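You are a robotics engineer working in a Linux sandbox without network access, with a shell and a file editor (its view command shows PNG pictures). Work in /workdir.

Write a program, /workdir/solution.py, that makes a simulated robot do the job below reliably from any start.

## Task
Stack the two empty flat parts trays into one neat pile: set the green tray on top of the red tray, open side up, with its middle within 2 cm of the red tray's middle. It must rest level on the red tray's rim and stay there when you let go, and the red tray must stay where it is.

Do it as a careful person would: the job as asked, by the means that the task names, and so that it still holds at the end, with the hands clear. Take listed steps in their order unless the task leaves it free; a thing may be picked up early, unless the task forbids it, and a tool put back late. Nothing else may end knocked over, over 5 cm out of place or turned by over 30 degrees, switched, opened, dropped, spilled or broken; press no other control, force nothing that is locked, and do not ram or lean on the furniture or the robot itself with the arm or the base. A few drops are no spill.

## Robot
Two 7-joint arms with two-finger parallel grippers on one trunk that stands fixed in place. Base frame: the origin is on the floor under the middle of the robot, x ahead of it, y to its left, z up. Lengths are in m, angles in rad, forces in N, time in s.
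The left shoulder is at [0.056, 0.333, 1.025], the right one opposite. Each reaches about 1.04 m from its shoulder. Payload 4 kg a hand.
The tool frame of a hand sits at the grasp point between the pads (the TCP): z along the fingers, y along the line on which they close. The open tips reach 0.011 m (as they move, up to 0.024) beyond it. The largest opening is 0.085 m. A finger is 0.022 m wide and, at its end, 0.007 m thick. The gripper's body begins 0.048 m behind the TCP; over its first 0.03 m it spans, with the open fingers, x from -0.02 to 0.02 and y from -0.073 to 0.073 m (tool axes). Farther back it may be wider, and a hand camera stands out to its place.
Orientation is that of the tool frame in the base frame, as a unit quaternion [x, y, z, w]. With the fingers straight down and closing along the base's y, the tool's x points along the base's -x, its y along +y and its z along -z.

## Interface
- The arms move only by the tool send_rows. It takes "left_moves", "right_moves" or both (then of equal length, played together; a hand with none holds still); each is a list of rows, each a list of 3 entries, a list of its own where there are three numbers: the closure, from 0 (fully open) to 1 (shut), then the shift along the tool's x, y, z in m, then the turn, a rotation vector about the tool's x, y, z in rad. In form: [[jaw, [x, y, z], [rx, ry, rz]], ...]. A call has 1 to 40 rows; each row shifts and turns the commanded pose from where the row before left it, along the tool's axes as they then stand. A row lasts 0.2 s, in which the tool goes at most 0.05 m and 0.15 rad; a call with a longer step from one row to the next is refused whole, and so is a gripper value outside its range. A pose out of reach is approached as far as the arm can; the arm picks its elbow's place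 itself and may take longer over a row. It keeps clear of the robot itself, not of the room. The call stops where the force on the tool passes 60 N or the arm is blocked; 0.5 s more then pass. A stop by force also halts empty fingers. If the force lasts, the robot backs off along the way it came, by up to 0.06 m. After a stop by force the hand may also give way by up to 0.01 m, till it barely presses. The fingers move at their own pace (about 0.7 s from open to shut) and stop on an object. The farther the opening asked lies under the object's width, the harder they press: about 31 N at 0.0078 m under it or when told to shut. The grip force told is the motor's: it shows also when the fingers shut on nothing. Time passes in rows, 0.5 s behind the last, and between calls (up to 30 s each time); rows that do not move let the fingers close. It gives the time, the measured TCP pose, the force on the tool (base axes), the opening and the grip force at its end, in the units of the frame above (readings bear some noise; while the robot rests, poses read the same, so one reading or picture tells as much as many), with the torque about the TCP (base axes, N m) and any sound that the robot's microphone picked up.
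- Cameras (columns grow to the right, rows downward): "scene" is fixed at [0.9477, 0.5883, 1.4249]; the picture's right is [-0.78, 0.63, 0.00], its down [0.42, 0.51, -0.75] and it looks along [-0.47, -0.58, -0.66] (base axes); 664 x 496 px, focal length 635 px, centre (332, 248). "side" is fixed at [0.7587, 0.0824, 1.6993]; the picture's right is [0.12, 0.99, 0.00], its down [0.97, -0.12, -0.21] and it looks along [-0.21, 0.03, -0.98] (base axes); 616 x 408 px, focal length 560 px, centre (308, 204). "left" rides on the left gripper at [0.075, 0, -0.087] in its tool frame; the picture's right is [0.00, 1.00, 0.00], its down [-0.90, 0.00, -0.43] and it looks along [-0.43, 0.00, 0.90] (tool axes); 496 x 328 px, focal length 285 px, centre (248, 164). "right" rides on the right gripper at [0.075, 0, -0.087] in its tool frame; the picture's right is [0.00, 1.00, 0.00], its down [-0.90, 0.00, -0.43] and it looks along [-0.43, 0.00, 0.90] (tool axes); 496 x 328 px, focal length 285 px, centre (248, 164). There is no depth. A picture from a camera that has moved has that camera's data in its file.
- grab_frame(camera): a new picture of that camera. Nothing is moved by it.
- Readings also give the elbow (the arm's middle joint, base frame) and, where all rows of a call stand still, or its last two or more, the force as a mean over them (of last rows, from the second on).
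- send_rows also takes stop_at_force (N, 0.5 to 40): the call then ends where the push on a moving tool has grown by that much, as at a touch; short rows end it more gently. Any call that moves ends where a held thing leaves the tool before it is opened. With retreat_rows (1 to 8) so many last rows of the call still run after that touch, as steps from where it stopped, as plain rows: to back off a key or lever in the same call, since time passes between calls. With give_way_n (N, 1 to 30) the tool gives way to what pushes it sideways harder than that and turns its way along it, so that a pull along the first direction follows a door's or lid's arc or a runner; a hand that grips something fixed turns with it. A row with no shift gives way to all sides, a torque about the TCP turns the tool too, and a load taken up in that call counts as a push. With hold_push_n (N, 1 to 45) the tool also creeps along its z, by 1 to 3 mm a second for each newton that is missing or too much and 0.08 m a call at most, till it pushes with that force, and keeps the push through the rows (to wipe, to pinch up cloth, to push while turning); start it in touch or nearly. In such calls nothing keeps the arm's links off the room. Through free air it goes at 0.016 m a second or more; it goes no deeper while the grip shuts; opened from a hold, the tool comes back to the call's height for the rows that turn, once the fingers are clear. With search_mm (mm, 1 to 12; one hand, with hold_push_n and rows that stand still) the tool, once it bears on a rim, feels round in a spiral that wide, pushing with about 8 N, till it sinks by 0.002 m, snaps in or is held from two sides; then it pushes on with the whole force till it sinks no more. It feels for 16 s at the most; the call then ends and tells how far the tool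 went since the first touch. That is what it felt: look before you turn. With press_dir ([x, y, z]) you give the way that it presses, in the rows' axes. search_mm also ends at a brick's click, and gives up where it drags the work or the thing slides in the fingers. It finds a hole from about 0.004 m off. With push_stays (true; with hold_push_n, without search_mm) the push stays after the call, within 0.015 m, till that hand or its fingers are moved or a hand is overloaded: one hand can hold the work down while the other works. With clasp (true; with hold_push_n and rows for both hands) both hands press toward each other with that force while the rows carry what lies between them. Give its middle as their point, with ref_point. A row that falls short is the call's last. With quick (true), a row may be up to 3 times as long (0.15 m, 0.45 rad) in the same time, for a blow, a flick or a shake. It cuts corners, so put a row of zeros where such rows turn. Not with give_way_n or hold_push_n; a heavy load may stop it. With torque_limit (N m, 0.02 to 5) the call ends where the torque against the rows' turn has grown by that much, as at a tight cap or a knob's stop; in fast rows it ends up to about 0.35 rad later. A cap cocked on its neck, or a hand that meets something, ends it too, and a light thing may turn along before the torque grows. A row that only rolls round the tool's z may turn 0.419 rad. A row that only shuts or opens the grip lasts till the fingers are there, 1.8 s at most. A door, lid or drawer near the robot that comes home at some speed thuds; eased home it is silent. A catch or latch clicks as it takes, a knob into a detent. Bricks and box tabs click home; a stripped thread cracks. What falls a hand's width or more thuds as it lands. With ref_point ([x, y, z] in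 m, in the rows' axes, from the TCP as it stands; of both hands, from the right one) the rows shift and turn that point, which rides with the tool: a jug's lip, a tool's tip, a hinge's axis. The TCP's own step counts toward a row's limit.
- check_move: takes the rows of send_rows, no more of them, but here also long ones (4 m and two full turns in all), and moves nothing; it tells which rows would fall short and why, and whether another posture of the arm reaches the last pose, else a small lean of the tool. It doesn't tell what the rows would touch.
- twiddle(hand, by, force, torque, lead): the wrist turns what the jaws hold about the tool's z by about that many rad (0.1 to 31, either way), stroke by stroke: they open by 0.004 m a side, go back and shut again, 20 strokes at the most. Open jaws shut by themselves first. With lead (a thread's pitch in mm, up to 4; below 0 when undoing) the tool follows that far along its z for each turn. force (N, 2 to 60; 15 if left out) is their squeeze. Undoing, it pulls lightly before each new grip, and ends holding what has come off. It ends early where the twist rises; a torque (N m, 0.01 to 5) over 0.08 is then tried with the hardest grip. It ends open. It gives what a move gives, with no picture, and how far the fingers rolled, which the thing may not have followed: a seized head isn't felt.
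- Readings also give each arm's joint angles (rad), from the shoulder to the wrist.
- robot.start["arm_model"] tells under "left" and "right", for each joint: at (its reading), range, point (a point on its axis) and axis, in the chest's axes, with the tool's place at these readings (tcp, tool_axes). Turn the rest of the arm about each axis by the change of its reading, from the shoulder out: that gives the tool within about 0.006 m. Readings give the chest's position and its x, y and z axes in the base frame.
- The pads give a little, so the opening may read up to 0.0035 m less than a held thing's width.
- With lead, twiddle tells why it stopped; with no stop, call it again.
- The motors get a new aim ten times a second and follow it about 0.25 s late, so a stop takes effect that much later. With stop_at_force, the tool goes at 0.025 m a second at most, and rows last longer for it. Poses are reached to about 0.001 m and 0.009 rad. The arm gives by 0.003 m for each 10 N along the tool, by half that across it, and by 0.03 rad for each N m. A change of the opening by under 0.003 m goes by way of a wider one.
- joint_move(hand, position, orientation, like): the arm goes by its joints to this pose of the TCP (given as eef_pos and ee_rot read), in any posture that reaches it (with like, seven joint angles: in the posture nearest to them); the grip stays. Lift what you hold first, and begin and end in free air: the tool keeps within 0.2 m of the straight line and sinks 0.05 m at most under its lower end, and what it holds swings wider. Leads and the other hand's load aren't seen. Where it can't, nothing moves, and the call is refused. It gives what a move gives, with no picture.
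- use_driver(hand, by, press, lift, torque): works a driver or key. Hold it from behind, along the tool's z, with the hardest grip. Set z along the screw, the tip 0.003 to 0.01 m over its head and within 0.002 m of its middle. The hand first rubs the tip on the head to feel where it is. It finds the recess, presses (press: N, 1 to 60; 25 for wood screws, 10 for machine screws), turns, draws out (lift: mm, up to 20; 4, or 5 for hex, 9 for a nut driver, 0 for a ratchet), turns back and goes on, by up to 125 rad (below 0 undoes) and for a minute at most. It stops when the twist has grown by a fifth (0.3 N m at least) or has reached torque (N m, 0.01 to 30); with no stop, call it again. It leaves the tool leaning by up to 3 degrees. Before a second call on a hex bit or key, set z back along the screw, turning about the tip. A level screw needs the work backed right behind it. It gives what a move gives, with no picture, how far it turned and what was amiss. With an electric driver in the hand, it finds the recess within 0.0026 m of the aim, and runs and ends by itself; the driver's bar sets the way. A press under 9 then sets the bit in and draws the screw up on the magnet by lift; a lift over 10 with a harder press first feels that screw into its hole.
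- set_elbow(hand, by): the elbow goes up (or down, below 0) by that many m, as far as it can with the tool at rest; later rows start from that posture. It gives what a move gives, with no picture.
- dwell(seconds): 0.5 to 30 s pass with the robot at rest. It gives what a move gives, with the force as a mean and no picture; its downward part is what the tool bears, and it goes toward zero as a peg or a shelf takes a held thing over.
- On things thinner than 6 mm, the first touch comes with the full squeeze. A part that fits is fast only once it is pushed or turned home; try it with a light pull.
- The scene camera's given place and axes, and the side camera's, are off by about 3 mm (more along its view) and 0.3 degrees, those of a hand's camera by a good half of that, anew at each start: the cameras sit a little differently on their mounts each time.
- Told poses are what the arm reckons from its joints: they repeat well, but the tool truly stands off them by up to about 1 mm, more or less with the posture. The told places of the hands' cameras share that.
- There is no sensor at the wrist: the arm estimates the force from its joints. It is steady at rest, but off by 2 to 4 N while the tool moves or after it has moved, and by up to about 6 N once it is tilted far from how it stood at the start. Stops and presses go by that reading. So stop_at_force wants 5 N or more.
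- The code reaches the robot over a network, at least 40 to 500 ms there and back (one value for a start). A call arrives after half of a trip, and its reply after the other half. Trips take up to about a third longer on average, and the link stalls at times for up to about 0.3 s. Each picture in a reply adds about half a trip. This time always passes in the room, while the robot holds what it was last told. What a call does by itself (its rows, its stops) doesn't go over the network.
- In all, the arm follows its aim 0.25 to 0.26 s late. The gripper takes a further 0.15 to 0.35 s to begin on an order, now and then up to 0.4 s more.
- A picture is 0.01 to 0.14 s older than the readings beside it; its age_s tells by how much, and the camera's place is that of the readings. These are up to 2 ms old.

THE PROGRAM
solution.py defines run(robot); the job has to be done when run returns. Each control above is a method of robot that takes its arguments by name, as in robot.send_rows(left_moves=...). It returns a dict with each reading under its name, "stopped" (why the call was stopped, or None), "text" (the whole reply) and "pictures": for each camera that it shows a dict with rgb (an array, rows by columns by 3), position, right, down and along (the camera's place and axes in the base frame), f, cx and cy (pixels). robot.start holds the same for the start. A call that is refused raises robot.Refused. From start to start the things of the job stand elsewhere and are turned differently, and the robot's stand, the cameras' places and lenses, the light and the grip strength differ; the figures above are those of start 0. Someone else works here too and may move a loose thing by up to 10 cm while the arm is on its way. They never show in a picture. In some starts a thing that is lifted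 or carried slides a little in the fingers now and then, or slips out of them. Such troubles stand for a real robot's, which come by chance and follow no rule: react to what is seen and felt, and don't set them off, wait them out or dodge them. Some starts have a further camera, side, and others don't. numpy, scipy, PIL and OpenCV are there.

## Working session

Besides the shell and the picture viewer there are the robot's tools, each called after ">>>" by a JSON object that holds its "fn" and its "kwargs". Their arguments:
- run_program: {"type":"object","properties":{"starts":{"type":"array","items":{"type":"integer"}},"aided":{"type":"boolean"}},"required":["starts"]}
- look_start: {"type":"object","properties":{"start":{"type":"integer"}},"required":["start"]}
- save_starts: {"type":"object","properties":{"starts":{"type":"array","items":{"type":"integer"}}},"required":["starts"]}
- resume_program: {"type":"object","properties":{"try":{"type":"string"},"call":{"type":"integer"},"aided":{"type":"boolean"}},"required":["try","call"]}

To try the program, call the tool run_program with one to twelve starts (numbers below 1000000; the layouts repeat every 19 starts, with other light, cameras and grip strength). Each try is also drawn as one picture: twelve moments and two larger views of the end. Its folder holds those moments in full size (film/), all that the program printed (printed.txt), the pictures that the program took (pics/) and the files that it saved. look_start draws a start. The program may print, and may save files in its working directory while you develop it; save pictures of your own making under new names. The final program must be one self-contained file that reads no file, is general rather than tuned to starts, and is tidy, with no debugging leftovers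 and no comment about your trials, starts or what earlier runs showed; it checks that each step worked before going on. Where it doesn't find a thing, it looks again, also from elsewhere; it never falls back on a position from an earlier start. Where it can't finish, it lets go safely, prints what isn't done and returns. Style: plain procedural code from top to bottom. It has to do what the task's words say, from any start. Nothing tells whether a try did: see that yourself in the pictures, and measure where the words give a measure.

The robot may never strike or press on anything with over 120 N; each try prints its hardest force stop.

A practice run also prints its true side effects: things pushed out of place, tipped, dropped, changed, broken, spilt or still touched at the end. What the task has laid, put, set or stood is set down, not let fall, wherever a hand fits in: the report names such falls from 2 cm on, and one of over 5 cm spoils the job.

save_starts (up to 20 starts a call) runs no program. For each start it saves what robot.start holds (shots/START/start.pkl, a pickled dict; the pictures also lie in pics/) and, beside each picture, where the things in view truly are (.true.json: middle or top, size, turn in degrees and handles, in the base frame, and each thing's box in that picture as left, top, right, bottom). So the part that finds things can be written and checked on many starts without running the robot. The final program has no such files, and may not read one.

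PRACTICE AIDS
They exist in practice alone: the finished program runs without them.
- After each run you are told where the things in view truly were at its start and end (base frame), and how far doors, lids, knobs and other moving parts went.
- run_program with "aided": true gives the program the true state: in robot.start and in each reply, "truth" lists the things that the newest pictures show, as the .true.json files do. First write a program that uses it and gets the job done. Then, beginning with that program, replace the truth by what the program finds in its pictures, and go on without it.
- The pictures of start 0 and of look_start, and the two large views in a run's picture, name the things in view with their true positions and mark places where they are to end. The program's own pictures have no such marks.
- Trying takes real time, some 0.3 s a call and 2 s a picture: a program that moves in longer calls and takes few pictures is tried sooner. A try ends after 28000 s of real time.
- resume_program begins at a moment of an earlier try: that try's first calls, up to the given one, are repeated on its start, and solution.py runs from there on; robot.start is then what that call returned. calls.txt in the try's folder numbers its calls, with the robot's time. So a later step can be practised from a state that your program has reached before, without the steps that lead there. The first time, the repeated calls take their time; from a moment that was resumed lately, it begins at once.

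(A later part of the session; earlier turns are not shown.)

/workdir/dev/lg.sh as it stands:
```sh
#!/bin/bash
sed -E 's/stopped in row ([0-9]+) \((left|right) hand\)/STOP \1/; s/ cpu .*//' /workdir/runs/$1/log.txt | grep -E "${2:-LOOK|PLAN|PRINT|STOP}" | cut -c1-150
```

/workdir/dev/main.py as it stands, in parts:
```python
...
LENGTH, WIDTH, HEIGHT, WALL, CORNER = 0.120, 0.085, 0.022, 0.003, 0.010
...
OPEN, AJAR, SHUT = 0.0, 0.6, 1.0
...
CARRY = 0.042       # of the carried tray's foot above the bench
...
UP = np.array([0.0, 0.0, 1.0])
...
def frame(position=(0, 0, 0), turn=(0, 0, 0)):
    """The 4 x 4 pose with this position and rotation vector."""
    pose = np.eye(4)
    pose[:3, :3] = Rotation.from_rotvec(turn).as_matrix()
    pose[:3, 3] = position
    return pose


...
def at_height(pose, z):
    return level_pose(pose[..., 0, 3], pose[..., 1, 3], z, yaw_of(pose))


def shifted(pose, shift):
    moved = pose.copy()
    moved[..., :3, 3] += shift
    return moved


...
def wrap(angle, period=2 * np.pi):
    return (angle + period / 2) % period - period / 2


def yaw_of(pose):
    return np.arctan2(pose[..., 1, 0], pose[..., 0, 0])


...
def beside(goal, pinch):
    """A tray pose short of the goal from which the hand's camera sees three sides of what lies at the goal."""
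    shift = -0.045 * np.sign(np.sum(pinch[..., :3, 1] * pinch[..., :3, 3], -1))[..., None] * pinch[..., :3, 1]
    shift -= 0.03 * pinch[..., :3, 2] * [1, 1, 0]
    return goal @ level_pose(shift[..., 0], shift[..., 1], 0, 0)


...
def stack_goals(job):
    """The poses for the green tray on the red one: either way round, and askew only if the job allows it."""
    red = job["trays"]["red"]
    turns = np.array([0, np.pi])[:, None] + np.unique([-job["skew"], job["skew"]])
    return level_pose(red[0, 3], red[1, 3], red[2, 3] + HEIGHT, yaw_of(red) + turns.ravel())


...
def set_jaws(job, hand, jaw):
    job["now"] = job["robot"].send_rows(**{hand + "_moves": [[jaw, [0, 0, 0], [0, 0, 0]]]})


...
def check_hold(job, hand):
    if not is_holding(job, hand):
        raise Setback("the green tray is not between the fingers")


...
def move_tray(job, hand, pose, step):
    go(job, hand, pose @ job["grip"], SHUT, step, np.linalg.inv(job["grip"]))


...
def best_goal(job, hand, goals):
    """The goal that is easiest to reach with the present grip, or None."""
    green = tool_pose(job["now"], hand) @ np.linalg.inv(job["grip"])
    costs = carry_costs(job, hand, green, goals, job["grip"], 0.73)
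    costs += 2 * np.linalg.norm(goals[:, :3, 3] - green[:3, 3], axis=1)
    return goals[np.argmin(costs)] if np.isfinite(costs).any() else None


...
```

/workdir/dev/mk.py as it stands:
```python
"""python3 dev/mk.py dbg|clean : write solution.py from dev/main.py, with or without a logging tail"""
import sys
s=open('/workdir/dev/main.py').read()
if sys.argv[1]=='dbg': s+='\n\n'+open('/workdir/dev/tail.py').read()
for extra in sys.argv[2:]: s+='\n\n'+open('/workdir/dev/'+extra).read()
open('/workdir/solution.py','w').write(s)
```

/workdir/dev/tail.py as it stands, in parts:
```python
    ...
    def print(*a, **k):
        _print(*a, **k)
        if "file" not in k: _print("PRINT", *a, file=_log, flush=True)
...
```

>>> {"fn": "run_program", "kwargs": {"starts": [136,140,141,143,144,145,146,149]}}

```text
start 136: the program ran to its end; ended at 62 s after 57 calls; force stops 0; side effects: none; picture: runs/009_start136/film.png
truly, at the start (base frame, m): pass tray middle [0.66, -0.033, 0.811], turned -65.0 degrees; reject tray middle [0.771, 0.267, 0.811], turned 97.0 degrees
truly, at the end (base frame, m): pass tray middle [0.77, 0.267, 0.833], turned -83.0 degrees; reject tray middle [0.771, 0.267, 0.811], turned 97.0 degrees; micro plug middle [0.878, 0.256, 0.802], turned -93.0 degrees; arm card middle [0.897, 0.384, 0.804], turned 177.0 degrees; zip bag middle [0.908, 0.268, 0.803], its own corners [[0.862, 0.3, 0.804], [0.858, 0.242, 0.805], [0.952, 0.236, 0.802], [0.956, 0.294, 0.805]], 100% lying open; charging lead middle [0.907, 0.27, 0.801]; USB plug middle [0.918, 0.274, 0.803], turned -124.0 degrees; duster middle [0.72, -0.439, 0.804], its own corners [[0.626, -0.364, 0.801], [0.636, -0.534, 0.801], [0.816, -0.52, 0.801], [0.803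, -0.357, 0.801]], 95% lying open; guide cover middle [0.96, 0.39, 0.803], turned to -0.0 degrees (shut 0.0, open 178.0); build guide middle [0.96, 0.39, 0.802], turned -86.0 degrees; white clockwise motor pod middle [0.978, 0.252, 0.816], turned -63.0 degrees; arm card middle [0.932, 0.125, 0.801], turned -88.0 degrees; arm card middle [0.991, 0.381, 0.806], turned 180.0 degrees; arm card middle [0.997, 0.391, 0.804], turned -180.0 degrees; hub power key middle [0.923, 0.573, 0.806], slid to -0.0 (shut 0.0, open 0.002)
truly, parts that move: top drawer unit drawer slides from 0 (shut) to 355 (open) mm: 0 at the start, 0 to 0 on the way, 0 at the end; guide cover turns from 0 (shut) to 178 (open) degrees: -0 at the start, -0 to -0 on the way, -0 at the end; hub power key slides from 0 (shut) to 2 (open) mm: -0 at the start, -0 to -0 on the way, -0 at the end
blind 0 ['scene', 'right', 'left']
FAULT green pick 0.031
Starting over: the green tray is not where it was
Done: the green tray rests level on the red tray's rim.

start 140: the program ran to its end; ended at 53 s after 46 calls; force stops 0; side effects: none; picture: runs/009_start140/film.png
truly, at the start (base frame, m): pass tray middle [0.768, -0.126, 0.811], turned -65.0 degrees; reject tray middle [0.717, 0.252, 0.811], turned 138.0 degrees; duster middle [0.72, -0.439, 0.804], its own corners [[0.626, -0.364, 0.801], [0.636, -0.534, 0.801], [0.816, -0.52, 0.801], [0.803, -0.357, 0.801]], 95% lying open
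truly, at the end (base frame, m): pass tray middle [0.718, 0.253, 0.833], turned -42.0 degrees; reject tray middle [0.717, 0.252, 0.811], turned 139.0 degrees; micro plug middle [0.878, 0.256, 0.802], turned -93.0 degrees; zip bag middle [0.908, 0.268, 0.803], its own corners [[0.862, 0.3, 0.804], [0.858, 0.242, 0.805], [0.952, 0.236, 0.802], [0.956, 0.294, 0.805]], 100% lying open; charging lead middle [0.907, 0.27, 0.801]; USB plug middle [0.918, 0.274, 0.803], turned -124.0 degrees; arm card middle [0.897, 0.384, 0.804], turned 177.0 degrees; arm card middle [0.932, 0.125, 0.801], turned -88.0 degrees; white clockwise motor pod middle [0.978, 0.252, 0.816], turned -63.0 degrees; duster middle [0.72, -0.439, 0.804], its own corners [[0.626, -0.364, 0.801], [0.636, -0.534, 0.801], [0.816, -0.52, 0.801], [0.803, -0.357, 0.801]], 95% lying open; guide cover middle [0.96, 0.39, 0.803], turned to -0.0 degrees (shut 0.0, open 178.0); build guide middle [0.96, 0.39, 0.802], turned -86.0 degrees; black anticlockwise motor pod middle [0.989, 0.316, 0.821], turned 87.0 degrees; parts list middle [0.965, 0.389, 0.8], its own corners [[0.887, 0.437, 0.8], [0.894, 0.33, 0.8], [1.044, 0.34, 0.8], [1.036, 0.448, 0.8]], 100% lying open; propeller middle [1.001, 0.334, 0.806], turned to 1.3 degrees (shut 0.0, open 360.0); arm card middle [0.991, 0.381, 0.806], turned 180.0 degrees
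truly, parts that move: guide cover turns from 0 (shut) to 178 (open) degrees: -0 at the start, -0 to -0 on the way, -0 at the end; propeller turns from 0 (shut) to 360 (open) degrees: 1.3 at the start, 1.3 to 1.3 on the way, 1.3 at the end; propeller turns from 0 (shut) to 360 (open) degrees: 0 at the start, 0 to 0 on the way, 0 at the end; propeller turns from 0 (shut) to 360 (open) degrees: 1.3 at the start, 1.3 to 1.3 on the way, 1.3 at the end; throttle dial turns from 0 (shut) to 120 (open) degrees: 0 at the start, 0 to 0 on the way, 0 at the end; charger mode slider slides from 0 (shut) to 32 (open) mm: 0 at the start, 0 to 0 on the way, 0 at the end; thrust stand switch turns from 0 (shut) to 24 (open) degrees: 0 at the start, 0 to 0 on the way, 0 at the end; top drawer unit drawer slides from 0 (shut) to 355 (open) mm: 0 at the start, 0 to 0 on the way, 0 at the end
blind 2 ['scene', 'right', 'left']
FAULT green survey 0.047
Done: the green tray rests level on the red tray's rim.

start 141: the program ran to its end; ended at 74 s after 50 calls; force stops 0; side effects: none; picture: runs/009_start141/film.png
truly, at the start (base frame, m): pass tray middle [0.798, -0.156, 0.811], turned -65.0 degrees; reject tray middle [0.733, 0.264, 0.811], turned -41.0 degrees; duster middle [0.77, -0.439, 0.804], its own corners [[0.676, -0.364, 0.801], [0.686, -0.534, 0.801], [0.866, -0.52, 0.801], [0.853, -0.357, 0.801]], 95% lying open
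truly, at the end (base frame, m): pass tray middle [0.734, 0.264, 0.833], turned -41.0 degrees; reject tray middle [0.733, 0.264, 0.811], turned -41.0 degrees; duster middle [0.77, -0.439, 0.804], its own corners [[0.676, -0.364, 0.801], [0.686, -0.534, 0.801], [0.866, -0.52, 0.801], [0.853, -0.357, 0.801]], 95% lying open; micro plug middle [0.928, 0.256, 0.802], turned -93.0 degrees; zip bag middle [0.958, 0.268, 0.803], its own corners [[0.912, 0.3, 0.804], [0.908, 0.242, 0.805], [1.002, 0.236, 0.802], [1.006, 0.294, 0.805]], 100% lying open; charging lead middle [0.957, 0.27, 0.801]; arm card middle [0.947, 0.384, 0.804], turned 177.0 degrees; USB plug middle [0.968, 0.274, 0.803], turned -124.0 degrees; arm card middle [0.982, 0.125, 0.801], turned -88.0 degrees; white clockwise motor pod middle [1.028, 0.252, 0.816], turned -63.0 degrees; guide cover middle [1.01, 0.39, 0.803], turned to -0.0 degrees (shut 0.0, open 178.0); build guide middle [1.01, 0.39, 0.802], turned -86.0 degrees; spare clockwise propeller middle [0.954, -0.466, 0.807], turned -98.0 degrees; parts list middle [1.015, 0.389, 0.8], its own corners [[0.937, 0.437, 0.8], [0.944, 0.33, 0.8], [1.094, 0.34, 0.8], [1.086, 0.448, 0.8]], 100% lying open; black anticlockwise motor pod middle [1.039, 0.316, 0.821], turned 87.0 degrees; spare anticlockwise propeller middle [0.976, -0.47, 0.807], turned -95.0 degrees
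truly, parts that move: throttle dial turns from 0 (shut) to 120 (open) degrees: 0 at the start, 0 to 0 on the way, 0 at the end; charger mode slider slides from 0 (shut) to 32 (open) mm: 0 at the start, 0 to 0 on the way, 0 at the end; charger start key slides from 0 (shut) to 2 (open) mm: -0 at the start, -0 to -0 on the way, -0 at the end; thrust stand switch turns from 0 (shut) to 24 (open) degrees: 0 at the start, 0 to 0 on the way, 0 at the end; top drawer unit drawer slides from 0 (shut) to 355 (open) mm: 0 at the start, 0 to 0 on the way, 0 at the end; guide cover turns from 0 (shut) to 178 (open) degrees: -0 at the start, -0 to -0 on the way, -0 at the end
blind 0 ['scene', 'right', 'left']
FAULT green survey 0.039
Starting over: the close view calls for another pinch
Done: the green tray rests level on the red tray's rim.

start 143: the program ran to its end; ended at 91 s after 61 calls; force stops 0; side effects: none; picture: runs/009_start143/film.png
truly, at the start (base frame, m): pass tray middle [0.811, -0.216, 0.811], turned -65.0 degrees; reject tray middle [0.648, -0.064, 0.811], turned -109.0 degrees; duster middle [0.72, -0.539, 0.804], its own corners [[0.626, -0.464, 0.801], [0.636, -0.634, 0.801], [0.816, -0.62, 0.801], [0.803, -0.457, 0.801]], 95% lying open
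truly, at the end (base frame, m): pass tray middle [0.649, -0.065, 0.833], turned -110.0 degrees; reject tray middle [0.648, -0.064, 0.811], turned -109.0 degrees; hub power key middle [0.923, 0.473, 0.806], slid to -0.0 (shut 0.0, open 0.002); flight hub middle [0.95, 0.5, 0.809], turned -90.0 degrees; arm card middle [0.932, 0.025, 0.801], turned -88.0 degrees; flight cell middle [0.918, -0.296, 0.804], turned -7.0 degrees
truly, parts that move: guide cover turns from 0 (shut) to 178 (open) degrees: -0 at the start, -0 to -0 on the way, -0 at the end; propeller turns from 0 (shut) to 360 (open) degrees: 1.3 at the start, 1.3 to 1.3 on the way, 1.3 at the end; propeller turns from 0 (shut) to 360 (open) degrees: 0 at the start, 0 to 0 on the way, 0 at the end; hub power key slides from 0 (shut) to 2 (open) mm: -0 at the start, -0 to -0 on the way, -0 at the end; propeller turns from 0 (shut) to 360 (open) degrees: 1.3 at the start, 0 to 1.3 on the way, 0 at the end; throttle dial turns from 0 (shut) to 120 (open) degrees: 0 at the start, 0 to 0 on the way, 0 at the end; thrust stand switch turns from 0 (shut) to 24 (open) degrees: 0 at the start, 0 to 0 on the way, 0 at the end
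blind 2 ['scene', 'right', 'left']
FAULT red survey 0.081
Done: the green tray rests level on the red tray's rim.

start 144: the program ran to its end; ended at 69 s after 64 calls; force stops 0; side effects: none; picture: runs/009_start144/film.png
truly, at the start (base frame, m): pass tray middle [0.756, -0.26, 0.811], turned -65.0 degrees; reject tray middle [0.783, 0.022, 0.811], turned 141.0 degrees
truly, at the end (base frame, m): pass tray middle [0.783, 0.022, 0.833], turned -39.0 degrees; reject tray middle [0.783, 0.022, 0.811], turned 141.0 degrees; arm card middle [0.932, 0.025, 0.801], turned -88.0 degrees; zip bag middle [0.908, 0.168, 0.803], its own corners [[0.862, 0.2, 0.804], [0.858, 0.142, 0.805], [0.952, 0.136, 0.802], [0.956, 0.194, 0.805]], 100% lying open; charging lead middle [0.907, 0.17, 0.801]; USB plug middle [0.918, 0.174, 0.803], turned -124.0 degrees; throttle dial middle [1.0, -0.17, 0.852], turned to 0.0 degrees (shut 0.0, open 120.0)
truly, parts that move: charger mode slider slides from 0 (shut) to 32 (open) mm: 0 at the start, 0 to 0 on the way, 0 at the end; throttle dial turns from 0 (shut) to 120 (open) degrees: 0 at the start, 0 to 0 on the way, 0 at the end; charger start key slides from 0 (shut) to 2 (open) mm: -0 at the start, -0 to -0 on the way, -0 at the end; top drawer unit drawer slides from 0 (shut) to 355 (open) mm: 0 at the start, 0 to 0 on the way, 0 at the end; thrust stand switch turns from 0 (shut) to 24 (open) degrees: 0 at the start, 0 to 0 on the way, 0 at the end; propeller turns from 0 (shut) to 360 (open) degrees: 0 at the start, 0 to 0 on the way, 0 at the end; propeller turns from 0 (shut) to 360 (open) degrees: 1.3 at the start, 1.3 to 1.3 on the way, 1.3 at the end; guide cover turns from 0 (shut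) to 178 (open) degrees: -0 at the start, -0 to -0 on the way, -0 at the end
blind 0 ['scene', 'right', 'left']
FAULT green survey 0.074
Starting over: the green tray is not between the fingers
Done: the green tray rests level on the red tray's rim.

start 145: the program ran to its end; ended at 54 s after 40 calls; force stops 0; side effects: none; picture: runs/009_start145/film.png
truly, at the start (base frame, m): pass tray middle [0.861, -0.29, 0.811], turned -65.0 degrees; reject tray middle [0.773, 0.196, 0.811], turned -170.0 degrees; duster middle [0.77, -0.489, 0.804], its own corners [[0.676, -0.414, 0.801], [0.686, -0.584, 0.801], [0.866, -0.57, 0.801], [0.853, -0.407, 0.801]], 95% lying open
truly, at the end (base frame, m): pass tray middle [0.774, 0.196, 0.833], turned 10.0 degrees; reject tray middle [0.773, 0.196, 0.811], turned -170.0 degrees; micro plug middle [0.928, 0.206, 0.802], turned -93.0 degrees; arm card middle [0.982, 0.075, 0.801], turned -88.0 degrees; zip bag middle [0.958, 0.218, 0.803], its own corners [[0.912, 0.25, 0.804], [0.908, 0.192, 0.805], [1.002, 0.186, 0.802], [1.006, 0.244, 0.805]], 100% lying open; charging lead middle [0.957, 0.22, 0.801]; USB plug middle [0.968, 0.224, 0.803], turned -124.0 degrees
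truly, parts that move: charger mode slider slides from 0 (shut) to 32 (open) mm: 0 at the start, 0 to 0 on the way, 0 at the end; charger start key slides from 0 (shut) to 2 (open) mm: -0 at the start, -0 to -0 on the way, -0 at the end; throttle dial turns from 0 (shut) to 120 (open) degrees: 0 at the start, 0 to 0 on the way, 0 at the end; top drawer unit drawer slides from 0 (shut) to 355 (open) mm: 0 at the start, 0 to 0 on the way, 0 at the end; guide cover turns from 0 (shut) to 178 (open) degrees: -0 at the start, -0 to -0 on the way, -0 at the end
blind 0 ['scene', 'right', 'left']
FAULT red survey 0.071
Done: the green tray rests level on the red tray's rim.

start 146: the program ran to its end; ended at 192 s after 175 calls; force stops 0; side effects: none; picture: runs/009_start146/film.png
truly, at the start (base frame, m): pass tray middle [0.828, -0.29, 0.811], turned -65.0 degrees; reject tray middle [0.863, -0.049, 0.811], turned -94.0 degrees
truly, at the end (base frame, m): pass tray middle [0.863, -0.049, 0.833], turned -94.0 degrees; reject tray middle [0.863, -0.049, 0.811], turned -94.0 degrees; flight cell middle [0.968, -0.246, 0.804], turned -7.0 degrees; flight cell middle [0.96, -0.302, 0.804], turned 6.0 degrees; throttle dial middle [1.05, -0.12, 0.852], turned to 0.0 degrees (shut 0.0, open 120.0); flight cell middle [0.968, -0.358, 0.804], turned 19.0 degrees; arm card middle [0.982, 0.075, 0.801], turned -88.0 degrees; duster middle [0.77, -0.489, 0.804], its own corners [[0.676, -0.414, 0.801], [0.686, -0.584, 0.801], [0.866, -0.57, 0.801], [0.853, -0.407, 0.801]], 95% lying open; hub power key middle [0.973, 0.523, 0.806], slid to -0.0 (shut 0.0, open 0.002); thrust stand middle [1.08, -0.08, 0.846], turned -90.0 degrees; flight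 cell middle [0.96, -0.414, 0.804], turned 32.0 degrees; flight hub middle [1.0, 0.55, 0.809], turned -90.0 degrees
truly, parts that move: guide cover turns from 0 (shut) to 178 (open) degrees: -0 at the start, -0 to -0 on the way, -0 at the end; propeller turns from 0 (shut) to 360 (open) degrees: 0 at the start, 0 to 0 on the way, 0 at the end; propeller turns from 0 (shut) to 360 (open) degrees: 1.3 at the start, 1.3 to 1.3 on the way, 1.3 at the end; hub power key slides from 0 (shut) to 2 (open) mm: -0 at the start, -0 to -0 on the way, -0 at the end; throttle dial turns from 0 (shut) to 120 (open) degrees: 0 at the start, 0 to 0 on the way, 0 at the end; top drawer unit drawer slides from 0 (shut) to 355 (open) mm: 0 at the start, 0 to 0 on the way, 0 at the end; propeller turns from 0 (shut) to 360 (open) degrees: 0 at the start, 0 to 0 on the way, 0 at the end
blind 2 ['scene', 'right', 'left']
FAULT green pick 0.085
Starting over: the green tray is not where it was
Starting over: the green tray is not between the fingers
Starting over: the green tray is not between the fingers
Starting over: the green tray is not between the fingers
Starting over: the green tray is not between the fingers
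Starting over: the green tray is not between the fingers
Done: the green tray rests level on the red tray's rim.

start 149: the program ran to its end; ended at 107 s after 86 calls; force stops 0; side effects: none; picture: runs/009_start149/film.png
truly, at the start (base frame, m): pass tray middle [0.752, -0.125, 0.811], turned -65.0 degrees; reject tray middle [0.795, 0.097, 0.811], turned 143.0 degrees
truly, at the end (base frame, m): pass tray middle [0.796, 0.096, 0.833], turned -37.0 degrees; reject tray middle [0.795, 0.097, 0.811], turned 143.0 degrees; duster middle [0.77, -0.489, 0.804], its own corners [[0.676, -0.414, 0.801], [0.686, -0.584, 0.801], [0.866, -0.57, 0.801], [0.853, -0.407, 0.801]], 95% lying open; micro plug middle [0.928, 0.206, 0.802], turned -93.0 degrees; zip bag middle [0.958, 0.218, 0.803], its own corners [[0.912, 0.25, 0.804], [0.908, 0.192, 0.805], [1.002, 0.186, 0.802], [1.006, 0.244, 0.805]], 100% lying open; charging lead middle [0.957, 0.22, 0.801]; arm card middle [0.982, 0.075, 0.801], turned -88.0 degrees; USB plug middle [0.968, 0.224, 0.803], turned -124.0 degrees; arm card middle [0.947, 0.334, 0.804], turned 177.0 degrees; white clockwise motor pod middle [1.028, 0.202, 0.816], turned -63.0 degrees; spare clockwise propeller middle [0.954, -0.516, 0.807], turned -98.0 degrees; spare anticlockwise propeller middle [0.976, -0.52, 0.807], turned -95.0 degrees; drone canopy middle [1.068, 0.161, 0.809], turned -90.0 degrees; spare clockwise propeller middle [0.998, -0.524, 0.807], turned -92.0 degrees; guide cover middle [1.01, 0.34, 0.803], turned to -0.0 degrees (shut 0.0, open 178.0); build guide middle [1.01, 0.34, 0.802], turned -86.0 degrees
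truly, parts that move: guide cover turns from 0 (shut) to 178 (open) degrees: -0 at the start, -0 to -0 on the way, -0 at the end; hub power key slides from 0 (shut) to 2 (open) mm: -0 at the start, -0 to -0 on the way, -0 at the end; throttle dial turns from 0 (shut) to 120 (open) degrees: 0 at the start, 0 to 0 on the way, 0 at the end; charger start key slides from 0 (shut) to 2 (open) mm: -0 at the start, -0 to -0 on the way, -0 at the end; charger mode slider slides from 0 (shut) to 32 (open) mm: 0 at the start, 0 to 0 on the way, 0 at the end; thrust stand switch turns from 0 (shut) to 24 (open) degrees: 0 at the start, 0 to 0 on the way, 0 at the end
blind 7 ['scene', 'right', 'left']
FAULT green pick 0.075
Starting over: the green tray is not where it was
Done: the green tray rests level on the red tray's rim.
```

```bash
cd /workdir && dev/lg.sh 009_start146 "PLAN|PRINT|STOP|see_held|jaws 1" | cut -c1-135; echo; dev/lg.sh 009_start144 "PLAN|PRINT|STOP|jaws 1"| cut -c1-135; echo; dev/lg.sh 009_start143 | cut -c1-135
```

```text
PLAN right wall 2 dir 0 lean 30 final True skew 0.0 [0.8636 -0.0517 0.8360 yaw 86.2 tilt 0.0]
PLAN right wall 2 dir 0 lean 30 final True skew 0.0 [0.8659 -0.0507 0.8369 yaw 86.4 tilt 0.0]
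PRINT FAULT green pick 0.085
PRINT Starting over: the green tray is not where it was
PLAN right wall 2 dir 0 lean 30 final True skew 0.0 [0.8648 -0.0489 0.8355 yaw 86.3 tilt 0.0]
PLAN right wall 2 dir 0 lean 30 final True skew 0.0 [0.8657 -0.0500 0.8363 yaw 86.3 tilt 0.0]
52.8  jaws 1.0 0.0027 26.4 [-0.2, -0.9, 1.5] None
55.6 LOOK8 work/see_held G [0.8310 -0.2917 0.8543 yaw 114.9 tilt 0.0] [113. 113.] R [0.8670 -0.0466 0.8156 yaw 86.4 tilt 0.0] [100. 102
58.9  put_on_red/move_tray/go r err [   2.4 -180.8   -0.2] 0.316 w 0.0 25.2 F [-2.3, 0.8, -0.3] q6 0.68 STOP 8: the held thing left the
PRINT Starting over: the green tray is not between the fingers
PLAN right wall 2 dir 0 lean 30 final True skew 0.0 [0.8645 -0.0490 0.8347 yaw 86.3 tilt 0.0]
PLAN right wall 2 dir 0 lean 30 final True skew 0.0 [0.8658 -0.0500 0.8366 yaw 86.3 tilt 0.0]
77.8  jaws 1.0 0.0027 26.4 [-0.8, 0.2, 0.1] None
79.8  pick_up/move_tray/go r err [0.1 0.3 0.4] 0.000 w 0.0 25.4 F [-1.3, 1.0, -0.4] q6 0.73 STOP 5: the held thing left the tool; the c
PRINT Starting over: the green tray is not between the fingers
PLAN right wall 2 dir 0 lean 30 final True skew 0.0 [0.8646 -0.0486 0.8355 yaw 86.4 tilt 0.0]
PLAN right wall 2 dir 0 lean 30 final True skew 0.0 [0.8657 -0.0493 0.8358 yaw 86.3 tilt 0.0]
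99.3  jaws 1.0 0.0027 25.6 [-2.0, 0.4, 0.0] None
102.0 LOOK15 work/see_held G [0.8379 -0.2623 0.8543 yaw 110.4 tilt 0.0] [112. 112.] R [0.8672 -0.0457 0.8156 yaw 86.4 tilt 0.0] [100. 1
105.7  put_on_red/move_tray/go r err [   3.6 -120.     0.2] 0.192 w 0.0 24.9 F [-2.0, 1.9, -0.6] q6 0.71 STOP 10: the held thing left t
PRINT Starting over: the green tray is not between the fingers
PLAN right wall 2 dir 0 lean 30 final True skew 0.0 [0.8647 -0.0491 0.8345 yaw 86.3 tilt 0.0]
PLAN right wall 2 dir 0 lean 30 final True skew 0.0 [0.8652 -0.0493 0.8358 yaw 86.3 tilt 0.0]
126.2  jaws 1.0 0.0027 26.4 [0.3, 0.8, -0.3] None
PRINT Starting over: the green tray is not between the fingers
PLAN right wall 2 dir 0 lean 30 final True skew 0.0 [0.8643 -0.0487 0.8349 yaw 86.4 tilt 0.0]
PLAN right wall 2 dir 0 lean 30 final True skew 0.0 [0.8650 -0.0490 0.8358 yaw 86.4 tilt 0.0]
147.0  jaws 1.0 0.0027 26.0 [-1.5, 1.0, -0.6] None
PRINT Starting over: the green tray is not between the fingers
PLAN right wall 2 dir 0 lean 30 final True skew 0.0 [0.8645 -0.0485 0.8343 yaw 86.4 tilt 0.0]
PLAN right wall 2 dir 0 lean 30 final True skew 0.0 [0.8651 -0.0494 0.8355 yaw 86.3 tilt 0.0]
167.9  jaws 1.0 0.0027 26.4 [-2.1, -0.4, 0.0] None
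170.5 LOOK25 work/see_held G [0.8427 -0.2027 0.8573 yaw 103.1 tilt 0.0] [110. 110.] R [0.8653 -0.0502 0.8132 yaw 86.3 tilt 0.0] [108. 1
175.6 LOOK26 put_on_red/see_held G [0.8532 -0.0041 0.8556 yaw 86.6 tilt 0.0] [106. 106.] R [0.8646 -0.0500 0.8118 yaw 86.1 tilt 0.0] [9
178.7 LOOK27 put_on_red/see_held G [0.8649 -0.0501 0.8426 yaw 86.0 tilt 0.0] [108. 108.] R [0.8627 -0.0507 0.8118 yaw 86.0 tilt 0.0] [2
182.0  put_on_red/put_on_red/lower_to_touch r err [ 0.4  0.1 10.4] 0.002 w 0.0027 26.1 F [-1.1, 0.6, 0.7] q6 0.83 STOP 8: the force on 
183.1 LOOK28 put_on_red/see_held G [0.8646 -0.0505 0.8337 yaw 86.1 tilt 0.0] [107. 107.] R [0.8627 -0.0507 0.8118 yaw 85.8 tilt 0.0] [2
PRINT Done: the green tray rests level on the red tray's rim.

PRINT FAULT green survey 0.074
PLAN right wall 0 dir 1 lean 25 final True skew 0.0 [0.7853 0.0377 0.8175 yaw 141.3 tilt 0.0]
PLAN right wall 0 dir 1 lean 25 final True skew 0.0 [0.7817 0.0246 0.8316 yaw 141.3 tilt 0.0]
PLAN right wall 0 dir 1 lean 25 final True skew 0.0 [0.7815 0.0264 0.8297 yaw 141.4 tilt 0.0]
24.4  jaws 1.0 0.0027 21.1 [-2.2, 0.2, 1.1] None
PRINT Starting over: the green tray is not between the fingers
PLAN right wall 0 dir 1 lean 25 final True skew 0.0 [0.7828 0.0244 0.8301 yaw 141.3 tilt 0.0]
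PLAN right wall 0 dir 1 lean 25 final True skew 0.0 [0.7816 0.0267 0.8295 yaw 141.5 tilt 0.0]
44.1  jaws 1.0 0.0027 21.2 [-1.3, -0.6, 1.3] None
59.1  put_on_red/put_on_red/lower_to_touch r err [-0.4  0.   9.6] 0.003 w 0.0032 20.8 F [-1.1, 0.5, 2.7] q6 0.99 STOP 7: the force on t
PRINT Done: the green tray rests level on the red tray's rim.

19.4 LOOK2 survey/survey G [0.8054 -0.2184 0.8158 yaw 114.8 tilt 0.0] [102. 102.] R [0.6403 -0.0692 0.8079 yaw 70.8 tilt 0.0] [102. 102
PRINT FAULT red survey 0.081
PLAN right wall 0 dir 1 lean 15 final True skew 0.0 [0.5658 -0.0998 0.8299 yaw 83.3 tilt 0.0]
35.0 LOOK3 approach/see_green G [0.8113 -0.2157 0.8135 yaw 114.9 tilt 0.0] [204. 204.] R [0.6477 -0.0637 0.8111 yaw 70.3 tilt 0.0] [148
35.0 LOOK3 approach/see_green G [0.8113 -0.2157 0.8136 yaw 114.9 tilt 0.0] [204. 204.] R [0.6479 -0.0639 0.8113 yaw 70.3 tilt 0.0] [148
PLAN right wall 2 dir 0 lean 20 final True skew 0.0 [0.6479 -0.0639 0.8333 yaw 70.3 tilt 0.0]
39.8 LOOK4 approach/see_green G [0.8117 -0.2170 0.8141 yaw 115.0 tilt 0.0] [204. 204.] R [0.6476 -0.0659 0.8125 yaw 70.5 tilt 0.0] [108
PLAN right wall 2 dir 0 lean 20 final True skew 0.0 [0.6476 -0.0659 0.8345 yaw 70.5 tilt 0.0]
44.5 LOOK5 pick_up/see_green G [0.8119 -0.2167 0.8123 yaw 115.0 tilt 0.0] [136. 138.] R [0.6493 -0.0665 0.8109 yaw 70.7 tilt 0.0] [ 97.
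53.0 LOOK6 work/see_held G [0.8112 -0.2174 0.8563 yaw 115.2 tilt 0.0] [96. 96.] R [0.6476 -0.0671 0.8106 yaw 70.9 tilt 0.0] [ 96. 102.]
60.6 LOOK7 put_on_red/see_held G [0.6533 -0.0201 0.8525 yaw 71.1 tilt 0.0] [98. 99.] R [0.6481 -0.0644 0.8119 yaw 70.7 tilt 0.0] [93. 9
64.8 LOOK8 put_on_red/see_held G [0.6477 -0.0644 0.8452 yaw 70.5 tilt 4.0] [97. 99.] R [0.6440 -0.0650 0.8120 yaw 70.9 tilt 0.0] [38. 3
69.9 LOOK9 put_on_red/see_held G [0.6478 -0.0193 0.8526 yaw 71.0 tilt 0.0] [ 98. 101.] R [0.6482 -0.0643 0.8129 yaw 70.5 tilt 0.0] [100
74.2 LOOK10 put_on_red/see_held G [0.6469 -0.0639 0.8463 yaw 70.9 tilt 0.0] [ 86. 101.] R [0.6441 -0.0656 0.8130 yaw 70.7 tilt 0.0] [30
78.3  put_on_red/put_on_red/lower_to_touch r err [-0.4 -0.1 14.8] 0.002 w 0.0027 30.7 F [-2.8, -0.1, -0.2] q6 0.59 STOP 4: the force on
79.6 LOOK11 put_on_red/see_held G [0.6484 -0.0649 0.8398 yaw 70.5 tilt 0.0] [101. 102.] R [0.6450 -0.0659 0.8129 yaw 71.1 tilt 0.0] [28
88.0 LOOK12 work/see_green G [0.6486 -0.0664 0.8364 yaw 70.2 tilt 0.0] [187. 204.] R [0.6450 -0.0659 0.8129 yaw 71.1 tilt 0.0] [0. 0.]
PRINT Done: the green tray rests level on the red tray's rim.
```

View /workdir/runs/009_start143/film.png

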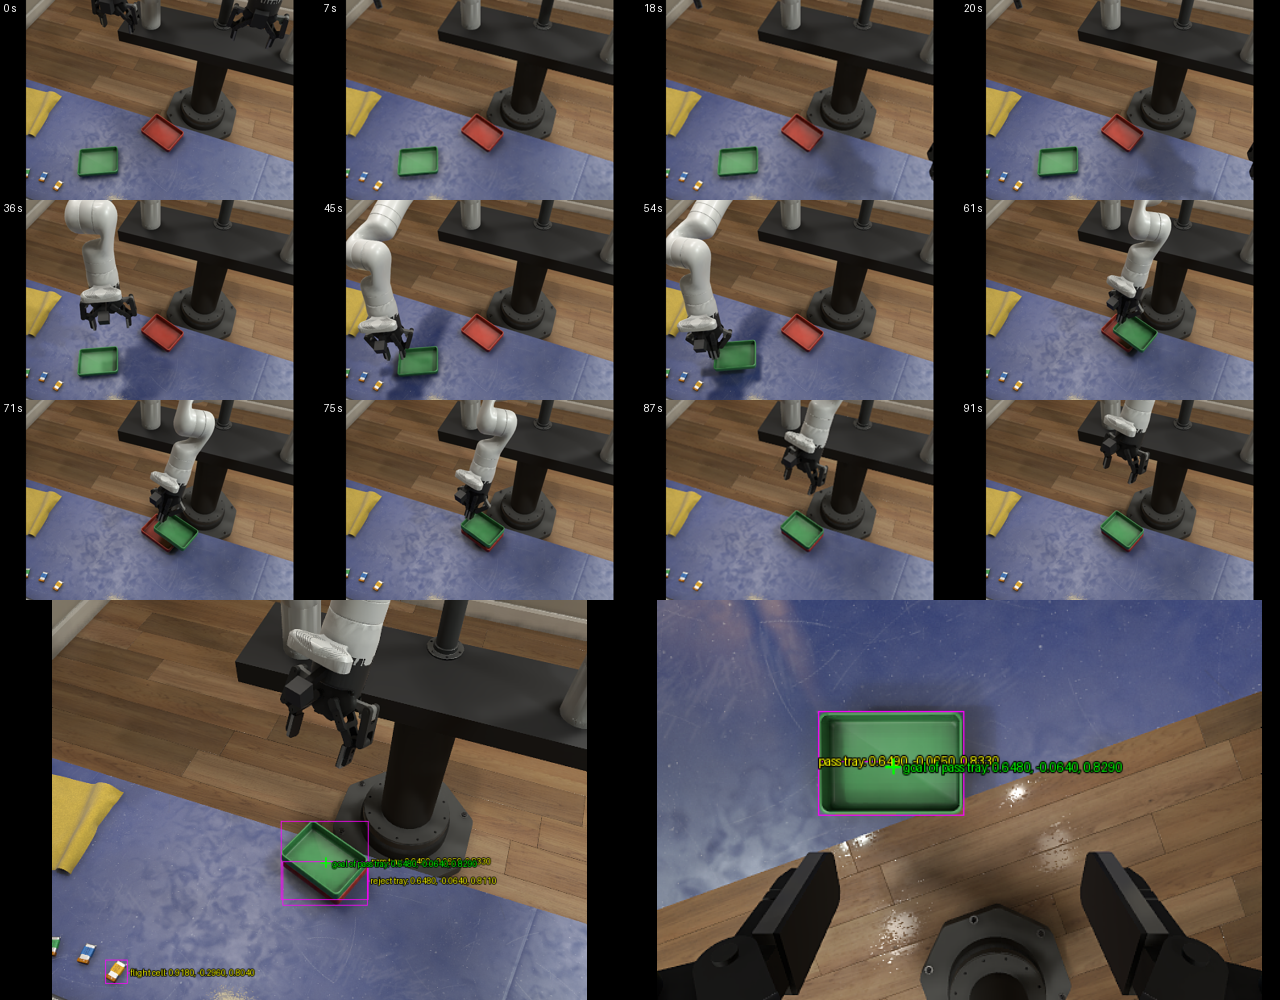

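```bash
cd /workdir && cat > dev/drop.py <<'E'
# ---- development: let the tray go near the red one, to exercise the recovery
_run2, _onred = run, put_on_red
_F = {"n": 1}
def put_on_red(job, hand):
    if _F["n"]:
        _F["n"] -= 1
        rng = _F["rng"]
        goal = best_goal(job, hand, stack_goals(job))
        high = at_height(goal, job["bench"] + HEIGHT / 2 + CARRY)
        b = beside(high, job["grip"]); g = job["trays"]["green"]
        u = rng.uniform(-1, 1)
        if u < 0:
            p = shifted(b, -u * (high - b)[:3, 3] * 0.8)
        else:
            d = (g - b)[:3, 3] * [1, 1, 0]; f = u * 0.07 / np.linalg.norm(d)
            p = shifted(b, f * d) @ frame(turn=UP * f * wrap(yaw_of(g) - yaw_of(b)))
        p = p @ frame(turn=UP * rng.uniform(-0.2, 0.2))
        move_tray(job, hand, p, 0.02)
        set_jaws(job, hand, 0.85); set_jaws(job, hand, SHUT)
        print("DROP %.2f" % u)
        check_hold(job, hand)
    _onred(job, hand)
def run(robot):
    _F["rng"] = np.random.default_rng(int(robot.start["pictures"]["scene"]["rgb"].sum()))
    if _F["rng"].random() < 0.5: robot.start["pictures"].pop("side", None); print("no side")
    _run2(robot)
E
python3 dev/mk.py dbg drop.py
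```

```text
(no output)
```

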